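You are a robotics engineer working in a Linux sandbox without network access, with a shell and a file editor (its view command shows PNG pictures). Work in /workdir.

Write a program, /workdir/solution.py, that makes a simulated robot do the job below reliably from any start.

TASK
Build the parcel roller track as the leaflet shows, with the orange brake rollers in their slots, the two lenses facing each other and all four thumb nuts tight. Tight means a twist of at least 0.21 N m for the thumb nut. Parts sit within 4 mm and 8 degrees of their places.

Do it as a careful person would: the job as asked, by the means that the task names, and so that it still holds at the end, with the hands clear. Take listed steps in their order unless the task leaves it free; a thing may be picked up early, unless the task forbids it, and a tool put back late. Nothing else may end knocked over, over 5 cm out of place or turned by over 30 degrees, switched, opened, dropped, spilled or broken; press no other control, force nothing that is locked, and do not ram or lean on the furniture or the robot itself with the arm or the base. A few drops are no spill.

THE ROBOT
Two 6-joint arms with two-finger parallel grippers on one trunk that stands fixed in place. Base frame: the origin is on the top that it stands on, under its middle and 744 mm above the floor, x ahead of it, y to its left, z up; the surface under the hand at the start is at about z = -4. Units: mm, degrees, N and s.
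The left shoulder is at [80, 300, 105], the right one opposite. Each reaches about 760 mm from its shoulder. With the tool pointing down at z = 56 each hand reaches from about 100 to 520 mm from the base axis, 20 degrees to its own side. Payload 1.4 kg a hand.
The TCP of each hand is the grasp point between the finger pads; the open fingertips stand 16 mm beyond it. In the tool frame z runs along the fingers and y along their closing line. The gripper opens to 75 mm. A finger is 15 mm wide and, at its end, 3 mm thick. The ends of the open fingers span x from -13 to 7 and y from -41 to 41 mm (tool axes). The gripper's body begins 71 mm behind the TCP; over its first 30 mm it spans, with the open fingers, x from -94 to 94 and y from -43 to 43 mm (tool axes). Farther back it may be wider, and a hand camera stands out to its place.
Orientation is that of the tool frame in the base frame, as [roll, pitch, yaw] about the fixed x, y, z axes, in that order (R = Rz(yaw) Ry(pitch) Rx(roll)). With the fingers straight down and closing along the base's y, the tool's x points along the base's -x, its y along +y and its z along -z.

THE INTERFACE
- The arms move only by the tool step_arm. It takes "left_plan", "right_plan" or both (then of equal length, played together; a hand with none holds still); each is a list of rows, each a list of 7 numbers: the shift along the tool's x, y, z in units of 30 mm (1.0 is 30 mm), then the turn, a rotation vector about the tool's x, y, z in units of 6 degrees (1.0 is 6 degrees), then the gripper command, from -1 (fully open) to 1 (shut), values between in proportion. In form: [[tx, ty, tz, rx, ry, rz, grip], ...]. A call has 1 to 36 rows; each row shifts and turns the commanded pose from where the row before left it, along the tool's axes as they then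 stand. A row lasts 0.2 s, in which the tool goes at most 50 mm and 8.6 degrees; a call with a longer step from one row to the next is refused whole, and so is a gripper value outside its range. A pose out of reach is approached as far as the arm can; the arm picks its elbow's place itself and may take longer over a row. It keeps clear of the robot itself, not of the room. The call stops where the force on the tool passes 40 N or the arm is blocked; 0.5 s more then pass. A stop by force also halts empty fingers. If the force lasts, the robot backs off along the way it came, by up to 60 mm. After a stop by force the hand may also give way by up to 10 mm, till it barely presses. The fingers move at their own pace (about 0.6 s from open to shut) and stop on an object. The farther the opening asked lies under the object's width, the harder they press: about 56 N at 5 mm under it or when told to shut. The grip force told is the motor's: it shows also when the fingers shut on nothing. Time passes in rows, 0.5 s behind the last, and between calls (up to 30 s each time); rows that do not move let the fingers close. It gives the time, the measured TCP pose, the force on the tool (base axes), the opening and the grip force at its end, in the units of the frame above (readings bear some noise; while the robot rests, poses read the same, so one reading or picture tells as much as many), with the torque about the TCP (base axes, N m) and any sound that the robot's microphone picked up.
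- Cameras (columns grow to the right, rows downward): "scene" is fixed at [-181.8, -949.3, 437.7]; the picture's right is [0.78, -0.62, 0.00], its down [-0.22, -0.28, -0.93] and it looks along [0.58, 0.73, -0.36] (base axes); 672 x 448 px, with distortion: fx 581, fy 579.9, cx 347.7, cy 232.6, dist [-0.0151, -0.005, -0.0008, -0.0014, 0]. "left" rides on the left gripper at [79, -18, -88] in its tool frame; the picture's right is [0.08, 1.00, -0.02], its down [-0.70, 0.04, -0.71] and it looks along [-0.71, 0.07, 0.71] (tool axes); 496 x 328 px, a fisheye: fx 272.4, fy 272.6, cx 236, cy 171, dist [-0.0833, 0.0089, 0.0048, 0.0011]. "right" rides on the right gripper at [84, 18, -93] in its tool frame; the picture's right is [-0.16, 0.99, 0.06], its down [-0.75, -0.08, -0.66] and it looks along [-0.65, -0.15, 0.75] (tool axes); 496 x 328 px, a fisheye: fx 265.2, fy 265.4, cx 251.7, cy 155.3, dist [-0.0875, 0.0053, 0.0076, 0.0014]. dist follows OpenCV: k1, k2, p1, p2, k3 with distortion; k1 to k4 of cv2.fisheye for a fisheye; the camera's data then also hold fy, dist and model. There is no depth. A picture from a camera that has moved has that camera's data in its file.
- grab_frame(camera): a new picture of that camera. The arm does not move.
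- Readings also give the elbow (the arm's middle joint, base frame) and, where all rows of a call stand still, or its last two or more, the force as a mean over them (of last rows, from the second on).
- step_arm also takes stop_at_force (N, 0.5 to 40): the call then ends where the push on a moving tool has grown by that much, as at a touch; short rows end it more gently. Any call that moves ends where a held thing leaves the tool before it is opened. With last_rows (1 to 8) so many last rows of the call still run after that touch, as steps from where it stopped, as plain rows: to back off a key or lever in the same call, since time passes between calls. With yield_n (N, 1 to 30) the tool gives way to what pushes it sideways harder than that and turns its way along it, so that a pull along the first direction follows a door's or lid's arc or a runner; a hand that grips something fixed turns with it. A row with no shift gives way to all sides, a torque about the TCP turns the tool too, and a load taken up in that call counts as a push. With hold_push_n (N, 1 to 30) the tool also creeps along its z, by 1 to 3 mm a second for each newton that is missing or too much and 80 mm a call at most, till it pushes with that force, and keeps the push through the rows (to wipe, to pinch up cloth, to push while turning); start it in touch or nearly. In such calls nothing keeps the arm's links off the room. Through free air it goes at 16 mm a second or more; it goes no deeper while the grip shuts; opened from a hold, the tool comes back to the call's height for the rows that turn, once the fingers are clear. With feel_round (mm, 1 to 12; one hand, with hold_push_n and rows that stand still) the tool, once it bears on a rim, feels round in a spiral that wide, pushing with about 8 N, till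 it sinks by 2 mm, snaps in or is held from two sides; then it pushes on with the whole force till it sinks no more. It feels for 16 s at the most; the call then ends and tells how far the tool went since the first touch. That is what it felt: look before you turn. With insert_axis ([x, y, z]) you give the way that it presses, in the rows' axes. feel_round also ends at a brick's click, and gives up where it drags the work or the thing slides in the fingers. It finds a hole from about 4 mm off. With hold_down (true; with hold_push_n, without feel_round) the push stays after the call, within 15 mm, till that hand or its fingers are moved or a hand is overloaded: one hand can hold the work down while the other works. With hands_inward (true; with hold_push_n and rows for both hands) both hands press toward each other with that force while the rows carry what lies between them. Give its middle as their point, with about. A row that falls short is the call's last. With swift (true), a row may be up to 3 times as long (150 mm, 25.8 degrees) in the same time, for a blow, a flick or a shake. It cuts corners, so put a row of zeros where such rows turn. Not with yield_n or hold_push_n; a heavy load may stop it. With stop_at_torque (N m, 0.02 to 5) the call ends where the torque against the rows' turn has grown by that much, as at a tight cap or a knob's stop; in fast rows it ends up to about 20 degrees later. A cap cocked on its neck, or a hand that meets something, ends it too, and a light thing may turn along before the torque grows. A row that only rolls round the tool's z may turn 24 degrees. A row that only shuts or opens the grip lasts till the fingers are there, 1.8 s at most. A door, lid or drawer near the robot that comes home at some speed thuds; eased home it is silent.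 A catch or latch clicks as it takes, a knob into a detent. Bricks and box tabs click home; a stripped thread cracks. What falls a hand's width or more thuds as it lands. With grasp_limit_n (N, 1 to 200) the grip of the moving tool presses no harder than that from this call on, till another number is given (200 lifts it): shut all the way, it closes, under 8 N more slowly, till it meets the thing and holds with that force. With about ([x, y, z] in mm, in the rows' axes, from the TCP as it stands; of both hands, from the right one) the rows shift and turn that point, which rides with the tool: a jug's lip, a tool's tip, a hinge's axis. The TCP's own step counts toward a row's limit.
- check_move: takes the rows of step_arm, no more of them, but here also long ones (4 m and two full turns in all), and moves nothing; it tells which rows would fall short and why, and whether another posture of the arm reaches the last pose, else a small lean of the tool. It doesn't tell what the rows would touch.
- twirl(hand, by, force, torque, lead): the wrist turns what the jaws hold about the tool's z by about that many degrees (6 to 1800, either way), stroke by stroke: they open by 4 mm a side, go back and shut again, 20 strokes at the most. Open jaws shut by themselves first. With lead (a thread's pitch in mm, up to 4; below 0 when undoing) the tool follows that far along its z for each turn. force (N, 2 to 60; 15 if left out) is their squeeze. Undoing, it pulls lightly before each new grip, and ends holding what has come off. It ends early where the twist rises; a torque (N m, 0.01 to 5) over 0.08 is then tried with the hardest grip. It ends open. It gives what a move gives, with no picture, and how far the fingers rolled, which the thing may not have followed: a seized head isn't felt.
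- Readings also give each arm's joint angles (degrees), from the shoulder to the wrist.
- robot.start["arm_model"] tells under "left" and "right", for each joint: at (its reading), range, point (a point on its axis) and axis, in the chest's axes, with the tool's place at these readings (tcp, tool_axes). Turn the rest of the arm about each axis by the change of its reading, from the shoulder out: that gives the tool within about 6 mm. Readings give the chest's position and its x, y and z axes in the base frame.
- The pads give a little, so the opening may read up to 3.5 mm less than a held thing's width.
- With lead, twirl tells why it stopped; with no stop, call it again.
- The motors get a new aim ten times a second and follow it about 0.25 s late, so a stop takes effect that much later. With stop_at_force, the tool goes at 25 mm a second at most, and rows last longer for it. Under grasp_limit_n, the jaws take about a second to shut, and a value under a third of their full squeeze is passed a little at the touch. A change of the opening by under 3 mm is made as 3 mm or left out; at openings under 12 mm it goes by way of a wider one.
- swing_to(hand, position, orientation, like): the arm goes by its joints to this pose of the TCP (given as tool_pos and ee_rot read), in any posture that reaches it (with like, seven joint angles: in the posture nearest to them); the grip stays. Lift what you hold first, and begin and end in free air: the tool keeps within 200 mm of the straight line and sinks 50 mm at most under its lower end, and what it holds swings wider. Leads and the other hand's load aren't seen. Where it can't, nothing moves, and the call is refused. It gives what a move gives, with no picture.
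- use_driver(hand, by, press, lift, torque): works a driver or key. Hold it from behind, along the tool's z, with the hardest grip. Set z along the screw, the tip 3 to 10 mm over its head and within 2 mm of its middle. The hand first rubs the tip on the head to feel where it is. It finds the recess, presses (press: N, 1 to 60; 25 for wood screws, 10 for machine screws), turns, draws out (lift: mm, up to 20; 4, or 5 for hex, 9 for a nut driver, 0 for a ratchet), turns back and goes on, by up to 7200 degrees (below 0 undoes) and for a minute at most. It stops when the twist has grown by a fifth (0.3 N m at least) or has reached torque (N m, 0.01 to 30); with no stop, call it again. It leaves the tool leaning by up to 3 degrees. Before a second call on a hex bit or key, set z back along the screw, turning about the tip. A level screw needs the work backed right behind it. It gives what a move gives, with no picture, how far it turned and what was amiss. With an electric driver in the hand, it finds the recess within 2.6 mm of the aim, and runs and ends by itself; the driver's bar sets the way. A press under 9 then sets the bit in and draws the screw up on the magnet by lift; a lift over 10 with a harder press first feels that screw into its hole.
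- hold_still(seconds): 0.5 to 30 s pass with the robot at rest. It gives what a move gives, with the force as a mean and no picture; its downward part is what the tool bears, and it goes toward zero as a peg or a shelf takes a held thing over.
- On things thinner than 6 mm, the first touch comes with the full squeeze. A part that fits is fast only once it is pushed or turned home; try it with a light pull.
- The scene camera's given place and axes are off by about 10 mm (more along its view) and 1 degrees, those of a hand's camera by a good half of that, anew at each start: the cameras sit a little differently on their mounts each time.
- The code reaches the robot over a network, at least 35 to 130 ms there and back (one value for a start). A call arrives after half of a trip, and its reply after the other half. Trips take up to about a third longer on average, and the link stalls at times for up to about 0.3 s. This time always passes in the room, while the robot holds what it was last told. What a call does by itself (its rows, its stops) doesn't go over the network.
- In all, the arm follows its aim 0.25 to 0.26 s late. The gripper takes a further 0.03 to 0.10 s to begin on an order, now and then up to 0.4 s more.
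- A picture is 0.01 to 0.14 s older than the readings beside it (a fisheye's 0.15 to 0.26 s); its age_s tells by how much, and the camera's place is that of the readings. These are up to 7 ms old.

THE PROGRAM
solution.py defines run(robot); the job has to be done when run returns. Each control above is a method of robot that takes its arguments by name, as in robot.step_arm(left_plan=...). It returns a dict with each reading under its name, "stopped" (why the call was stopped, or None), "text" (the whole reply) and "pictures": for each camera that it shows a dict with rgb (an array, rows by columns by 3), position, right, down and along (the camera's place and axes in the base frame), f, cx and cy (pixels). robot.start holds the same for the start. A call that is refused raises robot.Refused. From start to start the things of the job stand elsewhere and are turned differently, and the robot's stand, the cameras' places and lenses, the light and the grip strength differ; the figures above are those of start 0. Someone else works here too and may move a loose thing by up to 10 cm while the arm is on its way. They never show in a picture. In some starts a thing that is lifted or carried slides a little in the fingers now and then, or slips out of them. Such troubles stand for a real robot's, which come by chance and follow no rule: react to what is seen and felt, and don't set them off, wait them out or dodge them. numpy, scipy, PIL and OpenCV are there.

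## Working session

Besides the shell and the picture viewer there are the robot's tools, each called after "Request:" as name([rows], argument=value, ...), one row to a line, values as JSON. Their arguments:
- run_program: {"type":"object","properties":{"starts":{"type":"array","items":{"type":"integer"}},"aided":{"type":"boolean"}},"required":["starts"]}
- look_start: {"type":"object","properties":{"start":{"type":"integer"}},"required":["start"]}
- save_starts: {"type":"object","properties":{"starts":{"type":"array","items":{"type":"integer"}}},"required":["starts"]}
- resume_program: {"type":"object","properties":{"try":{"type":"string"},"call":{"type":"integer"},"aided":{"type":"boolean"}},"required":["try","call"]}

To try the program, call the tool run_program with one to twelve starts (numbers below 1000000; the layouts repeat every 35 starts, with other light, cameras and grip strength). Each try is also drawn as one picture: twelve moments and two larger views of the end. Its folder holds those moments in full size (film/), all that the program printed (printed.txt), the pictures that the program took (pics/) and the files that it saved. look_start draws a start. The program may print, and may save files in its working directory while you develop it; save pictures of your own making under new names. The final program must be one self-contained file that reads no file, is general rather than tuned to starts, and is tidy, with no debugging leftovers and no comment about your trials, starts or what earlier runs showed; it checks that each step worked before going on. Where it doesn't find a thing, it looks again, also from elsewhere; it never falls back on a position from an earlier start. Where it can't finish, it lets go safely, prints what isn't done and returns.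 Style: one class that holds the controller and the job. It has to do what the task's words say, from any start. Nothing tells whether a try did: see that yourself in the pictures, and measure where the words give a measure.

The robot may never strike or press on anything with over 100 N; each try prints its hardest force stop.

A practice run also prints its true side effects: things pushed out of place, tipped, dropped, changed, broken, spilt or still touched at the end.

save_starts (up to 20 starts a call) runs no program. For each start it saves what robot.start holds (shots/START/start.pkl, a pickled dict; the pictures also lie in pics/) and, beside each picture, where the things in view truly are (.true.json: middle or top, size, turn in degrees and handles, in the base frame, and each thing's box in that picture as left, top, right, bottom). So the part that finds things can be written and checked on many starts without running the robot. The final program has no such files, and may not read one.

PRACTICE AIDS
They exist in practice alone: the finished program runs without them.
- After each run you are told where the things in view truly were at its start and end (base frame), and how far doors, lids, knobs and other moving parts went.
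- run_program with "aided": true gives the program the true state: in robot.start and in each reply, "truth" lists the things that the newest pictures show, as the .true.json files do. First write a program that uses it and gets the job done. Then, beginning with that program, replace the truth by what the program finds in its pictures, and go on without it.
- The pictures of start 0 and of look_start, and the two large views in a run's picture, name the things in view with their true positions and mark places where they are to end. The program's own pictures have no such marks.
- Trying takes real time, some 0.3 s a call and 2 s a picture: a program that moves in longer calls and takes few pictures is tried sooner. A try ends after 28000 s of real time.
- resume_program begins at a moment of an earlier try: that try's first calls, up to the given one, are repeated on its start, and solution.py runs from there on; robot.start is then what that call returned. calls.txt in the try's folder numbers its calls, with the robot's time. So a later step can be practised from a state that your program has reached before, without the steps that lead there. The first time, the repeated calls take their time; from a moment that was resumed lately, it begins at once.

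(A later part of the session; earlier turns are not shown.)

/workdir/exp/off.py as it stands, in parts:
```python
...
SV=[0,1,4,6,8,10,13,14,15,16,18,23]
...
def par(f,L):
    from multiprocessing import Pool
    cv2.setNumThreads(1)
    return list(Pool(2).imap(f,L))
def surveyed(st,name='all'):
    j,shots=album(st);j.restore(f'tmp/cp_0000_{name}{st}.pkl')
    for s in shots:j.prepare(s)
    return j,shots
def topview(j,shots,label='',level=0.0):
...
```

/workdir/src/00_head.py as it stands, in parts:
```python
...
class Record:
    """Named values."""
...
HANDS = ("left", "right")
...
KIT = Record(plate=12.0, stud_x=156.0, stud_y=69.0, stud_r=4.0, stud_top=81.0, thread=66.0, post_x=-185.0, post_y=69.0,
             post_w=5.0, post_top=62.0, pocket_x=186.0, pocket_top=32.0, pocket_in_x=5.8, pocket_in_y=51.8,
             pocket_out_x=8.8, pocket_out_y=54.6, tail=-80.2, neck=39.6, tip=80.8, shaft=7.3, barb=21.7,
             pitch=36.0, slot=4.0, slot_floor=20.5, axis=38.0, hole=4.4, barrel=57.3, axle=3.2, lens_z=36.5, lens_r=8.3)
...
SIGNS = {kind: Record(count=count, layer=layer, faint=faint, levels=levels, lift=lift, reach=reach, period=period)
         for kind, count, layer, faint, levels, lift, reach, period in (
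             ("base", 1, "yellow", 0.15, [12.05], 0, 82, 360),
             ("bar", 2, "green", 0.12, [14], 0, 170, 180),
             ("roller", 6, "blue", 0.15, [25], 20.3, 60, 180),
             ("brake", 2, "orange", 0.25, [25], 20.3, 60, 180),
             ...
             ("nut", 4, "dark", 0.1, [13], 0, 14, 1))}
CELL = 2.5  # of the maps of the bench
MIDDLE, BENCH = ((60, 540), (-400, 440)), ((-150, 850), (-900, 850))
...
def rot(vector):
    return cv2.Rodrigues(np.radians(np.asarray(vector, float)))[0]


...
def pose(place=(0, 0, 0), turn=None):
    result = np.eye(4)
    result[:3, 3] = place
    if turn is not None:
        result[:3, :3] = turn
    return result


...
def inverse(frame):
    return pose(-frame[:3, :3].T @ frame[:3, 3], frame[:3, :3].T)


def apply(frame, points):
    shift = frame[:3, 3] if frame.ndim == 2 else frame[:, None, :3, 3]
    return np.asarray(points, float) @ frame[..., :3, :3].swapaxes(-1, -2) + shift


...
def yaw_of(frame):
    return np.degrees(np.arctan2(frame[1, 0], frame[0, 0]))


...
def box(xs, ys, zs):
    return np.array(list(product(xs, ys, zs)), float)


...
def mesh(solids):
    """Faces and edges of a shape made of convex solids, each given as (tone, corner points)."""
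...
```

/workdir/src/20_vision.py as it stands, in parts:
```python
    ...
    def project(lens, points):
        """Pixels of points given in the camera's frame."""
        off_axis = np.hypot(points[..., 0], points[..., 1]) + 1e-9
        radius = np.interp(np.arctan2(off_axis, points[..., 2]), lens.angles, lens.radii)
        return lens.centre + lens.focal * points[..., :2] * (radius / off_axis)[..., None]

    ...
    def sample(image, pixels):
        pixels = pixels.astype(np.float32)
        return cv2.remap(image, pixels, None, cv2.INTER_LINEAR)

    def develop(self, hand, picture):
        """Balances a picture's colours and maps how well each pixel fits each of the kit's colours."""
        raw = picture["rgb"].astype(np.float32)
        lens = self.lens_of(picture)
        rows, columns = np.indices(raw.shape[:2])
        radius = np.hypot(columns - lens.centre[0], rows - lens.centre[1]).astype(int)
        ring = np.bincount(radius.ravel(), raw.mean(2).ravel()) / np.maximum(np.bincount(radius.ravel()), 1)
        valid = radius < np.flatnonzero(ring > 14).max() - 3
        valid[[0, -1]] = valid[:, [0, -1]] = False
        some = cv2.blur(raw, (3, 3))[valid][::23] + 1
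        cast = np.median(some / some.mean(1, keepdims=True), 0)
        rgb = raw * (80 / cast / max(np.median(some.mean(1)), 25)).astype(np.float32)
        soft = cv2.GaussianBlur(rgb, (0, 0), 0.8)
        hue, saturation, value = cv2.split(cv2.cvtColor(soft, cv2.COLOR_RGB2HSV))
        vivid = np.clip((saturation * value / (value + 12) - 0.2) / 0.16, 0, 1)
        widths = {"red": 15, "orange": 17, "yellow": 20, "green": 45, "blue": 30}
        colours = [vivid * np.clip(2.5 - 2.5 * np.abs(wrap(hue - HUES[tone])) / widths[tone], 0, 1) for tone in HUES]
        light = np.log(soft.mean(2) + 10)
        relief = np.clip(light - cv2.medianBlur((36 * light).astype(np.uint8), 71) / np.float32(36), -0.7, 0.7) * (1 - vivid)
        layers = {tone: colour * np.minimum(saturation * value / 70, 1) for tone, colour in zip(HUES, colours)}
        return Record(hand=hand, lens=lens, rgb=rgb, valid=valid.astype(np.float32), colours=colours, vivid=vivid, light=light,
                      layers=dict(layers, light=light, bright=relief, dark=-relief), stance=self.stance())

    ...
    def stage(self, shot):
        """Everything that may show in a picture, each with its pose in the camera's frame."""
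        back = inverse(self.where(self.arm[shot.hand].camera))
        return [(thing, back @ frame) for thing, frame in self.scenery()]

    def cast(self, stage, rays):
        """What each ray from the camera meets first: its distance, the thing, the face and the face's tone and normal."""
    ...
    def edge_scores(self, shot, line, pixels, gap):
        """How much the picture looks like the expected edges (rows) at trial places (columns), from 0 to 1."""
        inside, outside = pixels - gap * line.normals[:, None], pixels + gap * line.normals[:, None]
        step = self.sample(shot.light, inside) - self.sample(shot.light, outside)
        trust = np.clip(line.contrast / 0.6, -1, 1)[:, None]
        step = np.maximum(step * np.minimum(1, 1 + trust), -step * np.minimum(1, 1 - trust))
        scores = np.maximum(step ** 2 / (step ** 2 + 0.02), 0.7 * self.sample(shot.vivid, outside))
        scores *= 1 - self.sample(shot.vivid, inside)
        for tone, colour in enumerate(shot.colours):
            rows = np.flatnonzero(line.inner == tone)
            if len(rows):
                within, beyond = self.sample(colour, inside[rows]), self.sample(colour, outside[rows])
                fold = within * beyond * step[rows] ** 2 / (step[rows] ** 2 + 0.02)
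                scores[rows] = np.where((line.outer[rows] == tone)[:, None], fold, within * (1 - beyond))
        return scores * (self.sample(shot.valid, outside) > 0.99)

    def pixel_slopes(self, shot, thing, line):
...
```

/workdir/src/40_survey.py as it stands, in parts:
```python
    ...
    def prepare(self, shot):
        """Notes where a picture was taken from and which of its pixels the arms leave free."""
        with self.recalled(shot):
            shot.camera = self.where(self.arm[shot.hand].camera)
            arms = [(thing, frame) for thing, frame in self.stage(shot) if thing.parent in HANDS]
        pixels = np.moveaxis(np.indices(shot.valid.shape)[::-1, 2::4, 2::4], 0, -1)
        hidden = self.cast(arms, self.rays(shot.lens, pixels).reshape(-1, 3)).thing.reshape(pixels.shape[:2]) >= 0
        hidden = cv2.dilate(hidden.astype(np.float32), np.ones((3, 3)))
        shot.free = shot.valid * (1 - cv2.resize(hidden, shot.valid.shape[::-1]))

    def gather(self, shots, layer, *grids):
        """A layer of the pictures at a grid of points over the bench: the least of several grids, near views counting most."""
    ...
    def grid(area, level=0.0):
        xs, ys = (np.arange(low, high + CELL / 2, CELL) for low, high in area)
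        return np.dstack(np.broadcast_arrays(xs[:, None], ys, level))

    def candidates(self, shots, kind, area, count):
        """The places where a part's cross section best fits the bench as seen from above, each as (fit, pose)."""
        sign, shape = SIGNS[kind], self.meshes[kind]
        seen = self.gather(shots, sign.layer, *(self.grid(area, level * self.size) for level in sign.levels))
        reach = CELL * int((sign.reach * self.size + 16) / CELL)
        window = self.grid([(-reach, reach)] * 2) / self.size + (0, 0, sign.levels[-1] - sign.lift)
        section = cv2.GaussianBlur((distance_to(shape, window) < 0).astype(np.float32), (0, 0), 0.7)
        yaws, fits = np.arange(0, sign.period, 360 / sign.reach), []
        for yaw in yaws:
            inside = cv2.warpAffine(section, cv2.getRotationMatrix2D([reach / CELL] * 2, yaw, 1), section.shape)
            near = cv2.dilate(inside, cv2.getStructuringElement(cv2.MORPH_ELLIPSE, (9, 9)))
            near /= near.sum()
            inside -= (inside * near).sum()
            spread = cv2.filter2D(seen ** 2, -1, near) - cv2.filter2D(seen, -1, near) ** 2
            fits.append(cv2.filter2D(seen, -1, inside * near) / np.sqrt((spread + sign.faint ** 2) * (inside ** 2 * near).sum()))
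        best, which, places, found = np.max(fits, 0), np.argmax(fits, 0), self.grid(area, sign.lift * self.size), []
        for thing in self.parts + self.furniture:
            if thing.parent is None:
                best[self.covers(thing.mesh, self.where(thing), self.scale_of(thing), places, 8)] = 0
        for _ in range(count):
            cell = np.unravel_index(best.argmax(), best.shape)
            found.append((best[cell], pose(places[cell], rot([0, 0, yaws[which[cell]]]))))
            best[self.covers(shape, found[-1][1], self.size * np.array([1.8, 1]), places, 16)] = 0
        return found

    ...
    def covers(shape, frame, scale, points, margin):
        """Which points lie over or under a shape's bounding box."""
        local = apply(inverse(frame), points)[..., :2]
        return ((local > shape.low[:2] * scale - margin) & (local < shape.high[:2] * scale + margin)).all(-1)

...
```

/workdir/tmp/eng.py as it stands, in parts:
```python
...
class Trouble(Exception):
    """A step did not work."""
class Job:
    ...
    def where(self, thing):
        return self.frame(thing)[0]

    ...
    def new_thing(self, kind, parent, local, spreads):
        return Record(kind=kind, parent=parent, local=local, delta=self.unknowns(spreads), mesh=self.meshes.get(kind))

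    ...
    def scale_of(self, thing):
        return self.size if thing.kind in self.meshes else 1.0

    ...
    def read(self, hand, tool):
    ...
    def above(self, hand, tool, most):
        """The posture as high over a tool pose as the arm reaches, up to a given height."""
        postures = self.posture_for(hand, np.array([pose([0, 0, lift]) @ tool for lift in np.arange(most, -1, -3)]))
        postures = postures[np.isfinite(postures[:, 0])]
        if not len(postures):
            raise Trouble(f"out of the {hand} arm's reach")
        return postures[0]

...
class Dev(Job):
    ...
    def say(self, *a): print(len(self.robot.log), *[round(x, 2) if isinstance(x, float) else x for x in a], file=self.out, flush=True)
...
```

View /workdir/tmp/a.png

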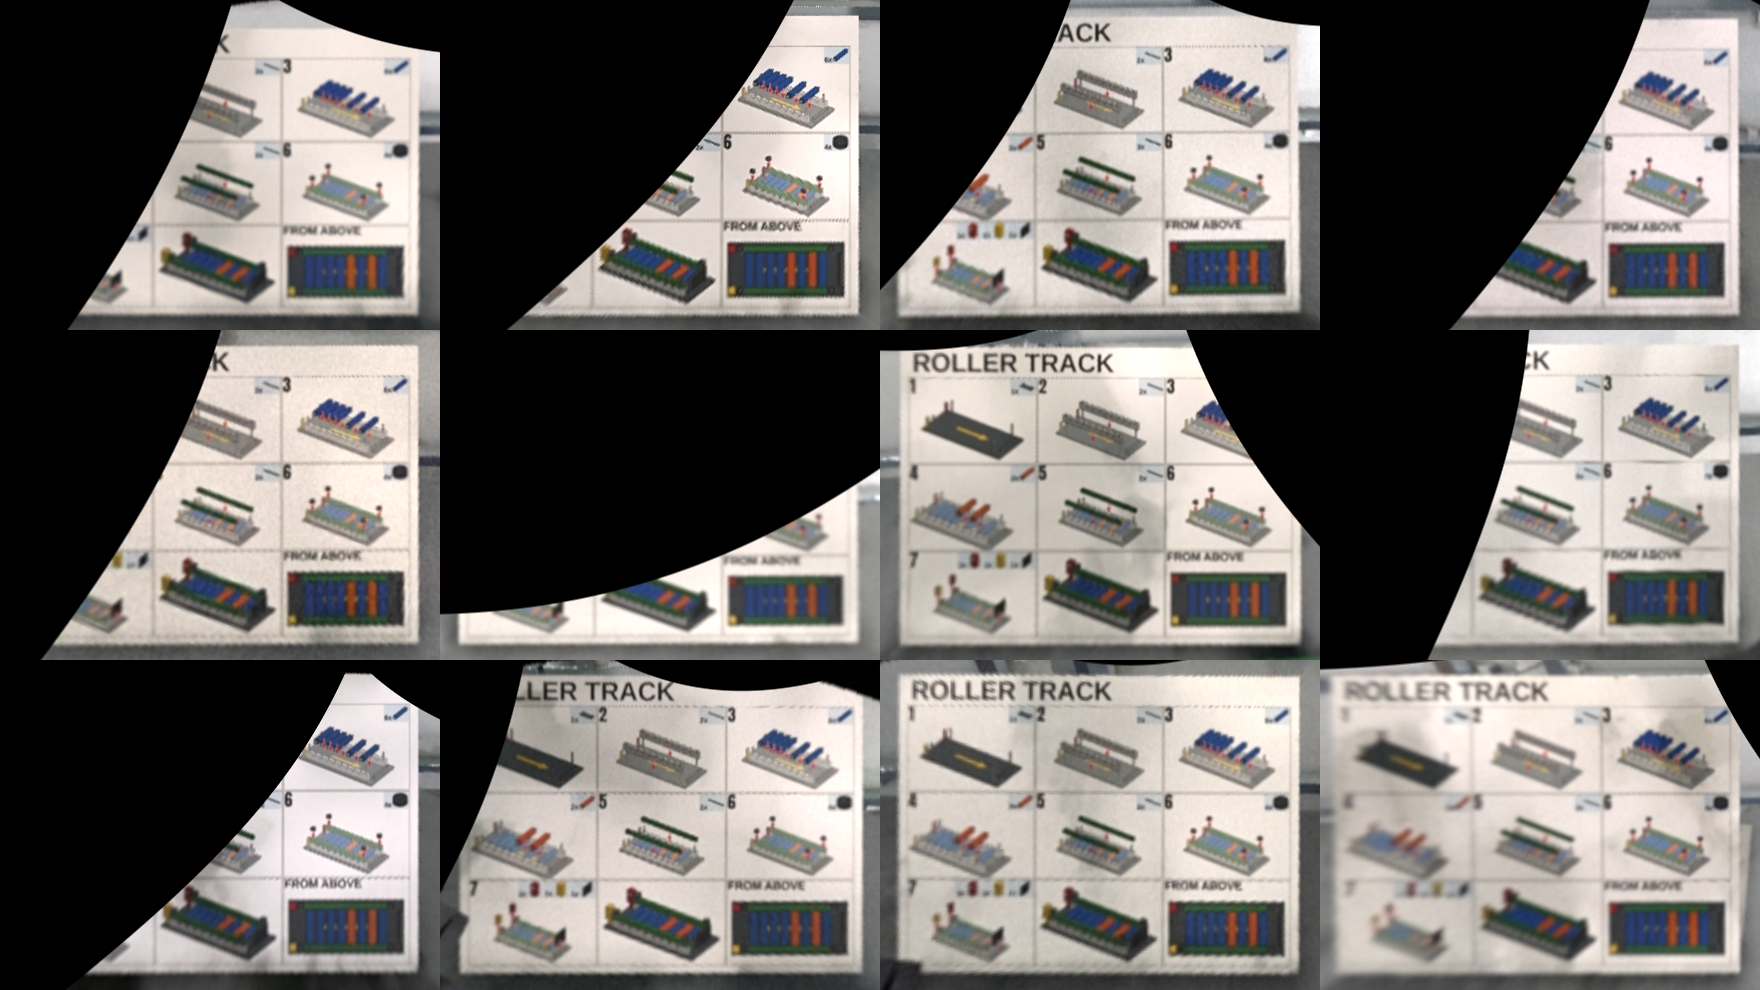

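```bash
cd /workdir; python3 - <<'E'
s=open('src/00_head.py').read()
s=s.replace("CELL = 2.5","""# The leaflet at width 1: its height, its lean, and the middle and the scale of its view from above.
LEAFLET = Record(height=0.722, lean=30.0, plan=(0, -0.315, 0.116), scale=0.000728)
CELL = 2.5""")
open('src/00_head.py','w').write(s)
s=open('src/40_survey.py').read()
s=s.replace("which of its pixels the arms leave free","which of its pixels the arms and the leaflet leave free").replace("arms = [(thing, frame) for thing, frame in self.stage(shot) if thing.parent in HANDS]","blinds = [(thing, frame) for thing, frame in self.stage(shot) if thing.kind == \"arm\"]").replace("self.cast(arms,","self.cast(blinds,")
s+='''
    def find_leaflet(self, shots):
        """Finds the sheet that leans beyond the base plate by its light rim. Returns its pose, scaled by its width."""
        base, run, ones = self.where(self.base), np.linspace(0.04, 0.96, 12), np.ones(12)
        rim = np.column_stack([np.zeros(48), np.r_[run, run, ones, 0 * ones] - 0.5, np.r_[0 * ones, ones, run, run] * LEAFLET.height])
        outward = np.repeat([[0, 0, -1], [0, 0, 1], [0, 1, 0], [0, -1, 0]], 12, 0)

        def sheet(x, y, yaw, width):
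            return pose([x, y, 2], width * rot([0, 0, yaw]) @ rot([0, LEAFLET.lean, 0]))

        guess, spread = [*apply(base, [0, 260, 0])[:2], yaw_of(base) + 90, 415], np.array([40, 55, 4, 15])
        for gap in np.geomspace(0.04, 0.005, 10):
            trials = guess + spread * self.random.normal(size=(500, 4))
            sheets = np.array([sheet(*trial) for trial in trials])
            inner, outer = (self.gather(shots, "light", apply(sheets, rim + side * gap * outward)) for side in (-1, 1))
            best = trials[np.argsort(np.clip(outer - inner, -0.5, 0.3).mean(1))[:30]]
            guess, spread = best.mean(0), 1.2 * best.std(0)
        corners = apply(sheet(*guess), box([0], (-0.5, 0.5), (0, LEAFLET.height)))
        self.furnish(np.vstack([corners, corners * (1, 1, 0)]))
        return sheet(*guess)

    def furnish(self, corners):
        self.furniture.append(self.new_thing("arm", None, np.eye(4), np.zeros(6)))
        self.furniture[-1].mesh = mesh([("arm", corners)])

    def read_leaflet(self, shots, sheet):
        """The slots that the leaflet's view from above gives to the brake rollers, counted along the arrow."""
        xs = np.arange(-200, 201, 2.0)
        strip = apply(sheet, LEAFLET.plan + LEAFLET.scale * np.dstack(np.broadcast_arrays(0, -xs, np.arange(-40, 41, 10)[:, None])))
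        blue, orange = (self.gather(shots, layer, strip).mean(0) for layer in ("blue", "orange"))
        blue, orange = blue / max(blue.max(), 0.1), orange / max(orange.max(), 0.1)
        slots = (np.arange(8) - 3.5) * KIT.pitch + np.arange(-30, 31, 2)[:, None]
        slots = slots[np.interp(slots[..., None] + np.arange(-12, 13, 4), xs, blue + orange).sum((1, 2)).argmax()]
        brakes = np.flatnonzero(np.interp(slots, xs, orange - blue) > 0)
        self.say("slots", slots[0], np.interp(slots, xs, orange - blue))  # DEV
        if len(brakes) != SIGNS["brake"].count:
            raise Trouble("the leaflet can't be read")
        return brakes
'''
s=s.replace("""        for thing in self.parts + self.furniture:
            if thing.parent is None:
                best[self.covers(thing.mesh, self.where(thing), self.scale_of(thing), places, 8)] = 0
""","""        for part in self.parts:
            if part.parent is None:
                best[self.covers(part.mesh, self.where(part), self.size, places, 4)] = 0
""")
open('src/40_survey.py','w').write(s)
s=open('src/20_vision.py').read()
s=s.replace("""                fold = within * beyond * step[rows] ** 2 / (step[rows] ** 2 + 0.02)
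""","""                fold = within * beyond * step[rows] ** 2 / (step[rows] ** 2 + 0.02)
                strong, weak = (self.sample(shot.chroma, at[rows]) for at in (inside, outside))
                beyond *= np.clip(3 * weak / (strong + 1) - 1.3, 0, 1)
""").replace("colours=colours, vivid=vivid, light=light,\n","colours=colours, vivid=vivid, light=light,\n                      chroma=saturation * value,")
open('src/20_vision.py','w').write(s)
E
cat > exp/t14.py <<'E'
from off import *
def f(st):
    j,shots=surveyed(st);t0=time.time();S=j.find_leaflet(shots);print(st,j.read_leaflet(shots,S),time.time()-t0)
    for s in shots:
        j.prepare(s);k=np.ones((5,5),np.uint8);g=cv2.morphologyEx(s.light,cv2.MORPH_GRADIENT,k)
        s.layers['plain']=1-cv2.dilate(np.clip(g/0.15-.7,0,1),np.ones((3,3),np.uint8));s.layers['one']=s.valid*0+1
    im=topview(j,shots,st);H=0
    for z in range(60,261,15):
        G=j.grid(BENCH,float(z))[::3,::3].copy();n=0;bad=0
        for s in shots:
            P=cv2.transform(G,(inverse(s.camera)@pose([0,0,j.bench]))[:3]);px=j.project(s.lens,P);fr=j.sample(s.free,px);n=n+fr;bad=bad+fr*j.sample(s.layers['plain'],px)
        H=np.where((n>1.9)&(bad<.12*n),z,H)
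    H=cv2.resize(H.astype(np.float32),im.shape[1::-1],interpolation=0)[::-1,::-1];c=cv2.applyColorMap(np.clip((H-60)*1.27,0,255).astype(np.uint8),cv2.COLORMAP_JET);im[H>0]=c[H>0];return im
sheet(par(f,SV[:9]),3)
E
OMP_NUM_THREADS=1 python3 exp/t14.py
```

```text
0 slots -124.0 [-0.97 -0.99 -0.97 -0.94  0.99 -0.84  1.   -0.91]
0 slots -126.0 [-0.94 -0.99 -0.96 -0.87  0.99 -0.64  0.99 -0.87]
1 [4 6] 1.30124831199646
0 slots -118.0 [-0.99 -0.97 -0.95 -0.94  1.   -0.88  1.   -0.93]
0 [4 6] 1.3045485019683838
0 slots -122.0 [-0.99 -0.98 -0.97 -0.93  1.   -0.84  0.93 -0.93]
4 [4 6] 1.333327293395996
0 slots -124.0 [-0.97 -0.98 -0.96 -0.92  0.99 -0.81  1.   -0.95]
6 [4 6] 1.367513656616211
0 slots -128.0 [-0.92 -1.   -0.95 -0.9   0.97 -0.66  0.96 -0.75]
8 [4 6] 1.173478364944458
0 slots -118.0 [-0.99 -0.95 -0.92 -0.8   0.99 -0.71  0.95 -0.86]
10 [4 6] 1.158766508102417
0 slots -122.0 [-0.99 -0.99 -0.96 -0.93  1.   -0.84  0.97 -0.9 ]
13 [4 6] 1.2860503196716309
0 slots -124.0 [-0.99 -0.96 -0.93 -0.93  0.99 -0.89  0.98 -0.93]
14 [4 6] 1.2406811714172363
```

View /workdir/tmp/a.png

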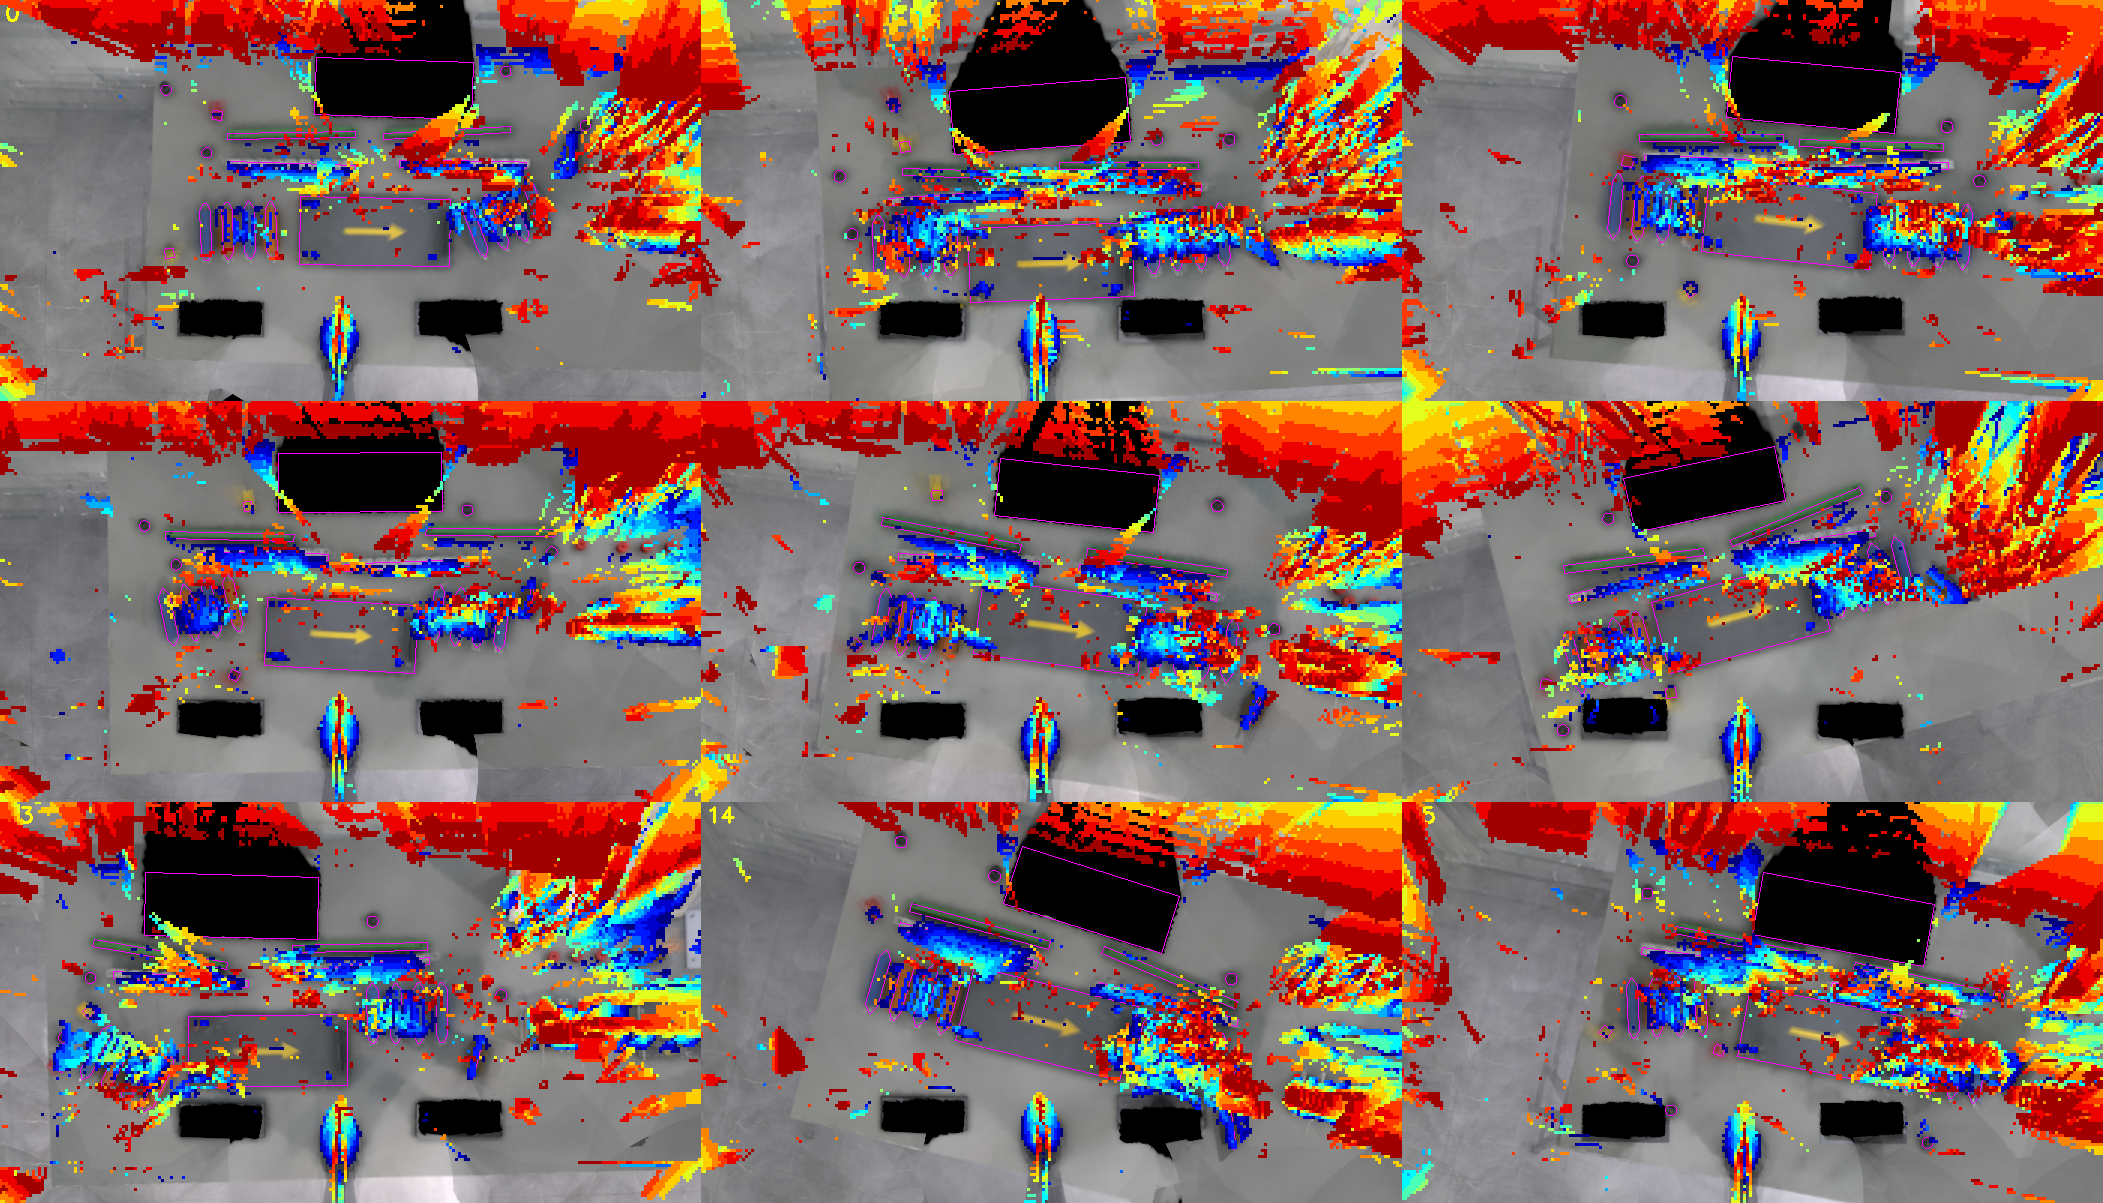

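```bash
cd /workdir; cat > exp/t15.py <<'E'
from off import *
def f(st):
    j,shots=surveyed(st);out=[]
    for p in ([p for p in j.parts if p.kind=='stop'][0],sorted([p for p in j.parts if p.kind=='roller'],key=lambda p:j.where(p)[1,3])[0]):
        F=j.where(p);F[2,3]=j.bench
        def worth(s): P=apply(inverse(s.camera)@F,box((-60,60),(-40,40),(0,70)));return j.sample(s.free,j.project(s.lens,P)[None]).mean()**3/np.linalg.norm(P[0])
        for s in sorted(shots,key=worth)[-3:]:
            pr=lambda P:j.project(s.lens,apply(inverse(s.camera)@F,np.array(P)*j.size));c=pr([0,0,20]);z=3
            im=cv2.getRectSubPix(np.clip((s.rgb/170)**.7*255,0,255).astype(np.uint8)[...,::-1].copy(),(111,111),tuple(c));im=cv2.resize(im,None,fx=z,fy=z,interpolation=cv2.INTER_CUBIC)
            B=box((-32,32),(-24,24),(0,26)) if p.kind=='stop' else box((-42,42),(-24,24),(0,12))
            for q in pr(B): cv2.circle(im,tuple(((q-c+55.5)*z).astype(int)),2,(255,0,255),-1)
            out.append(im)
    return np.hstack(out)
sheet(par(f,[1,6,13]),1)
E
OMP_NUM_THREADS=1 python3 exp/t15.py
```

```text
(no output)
```

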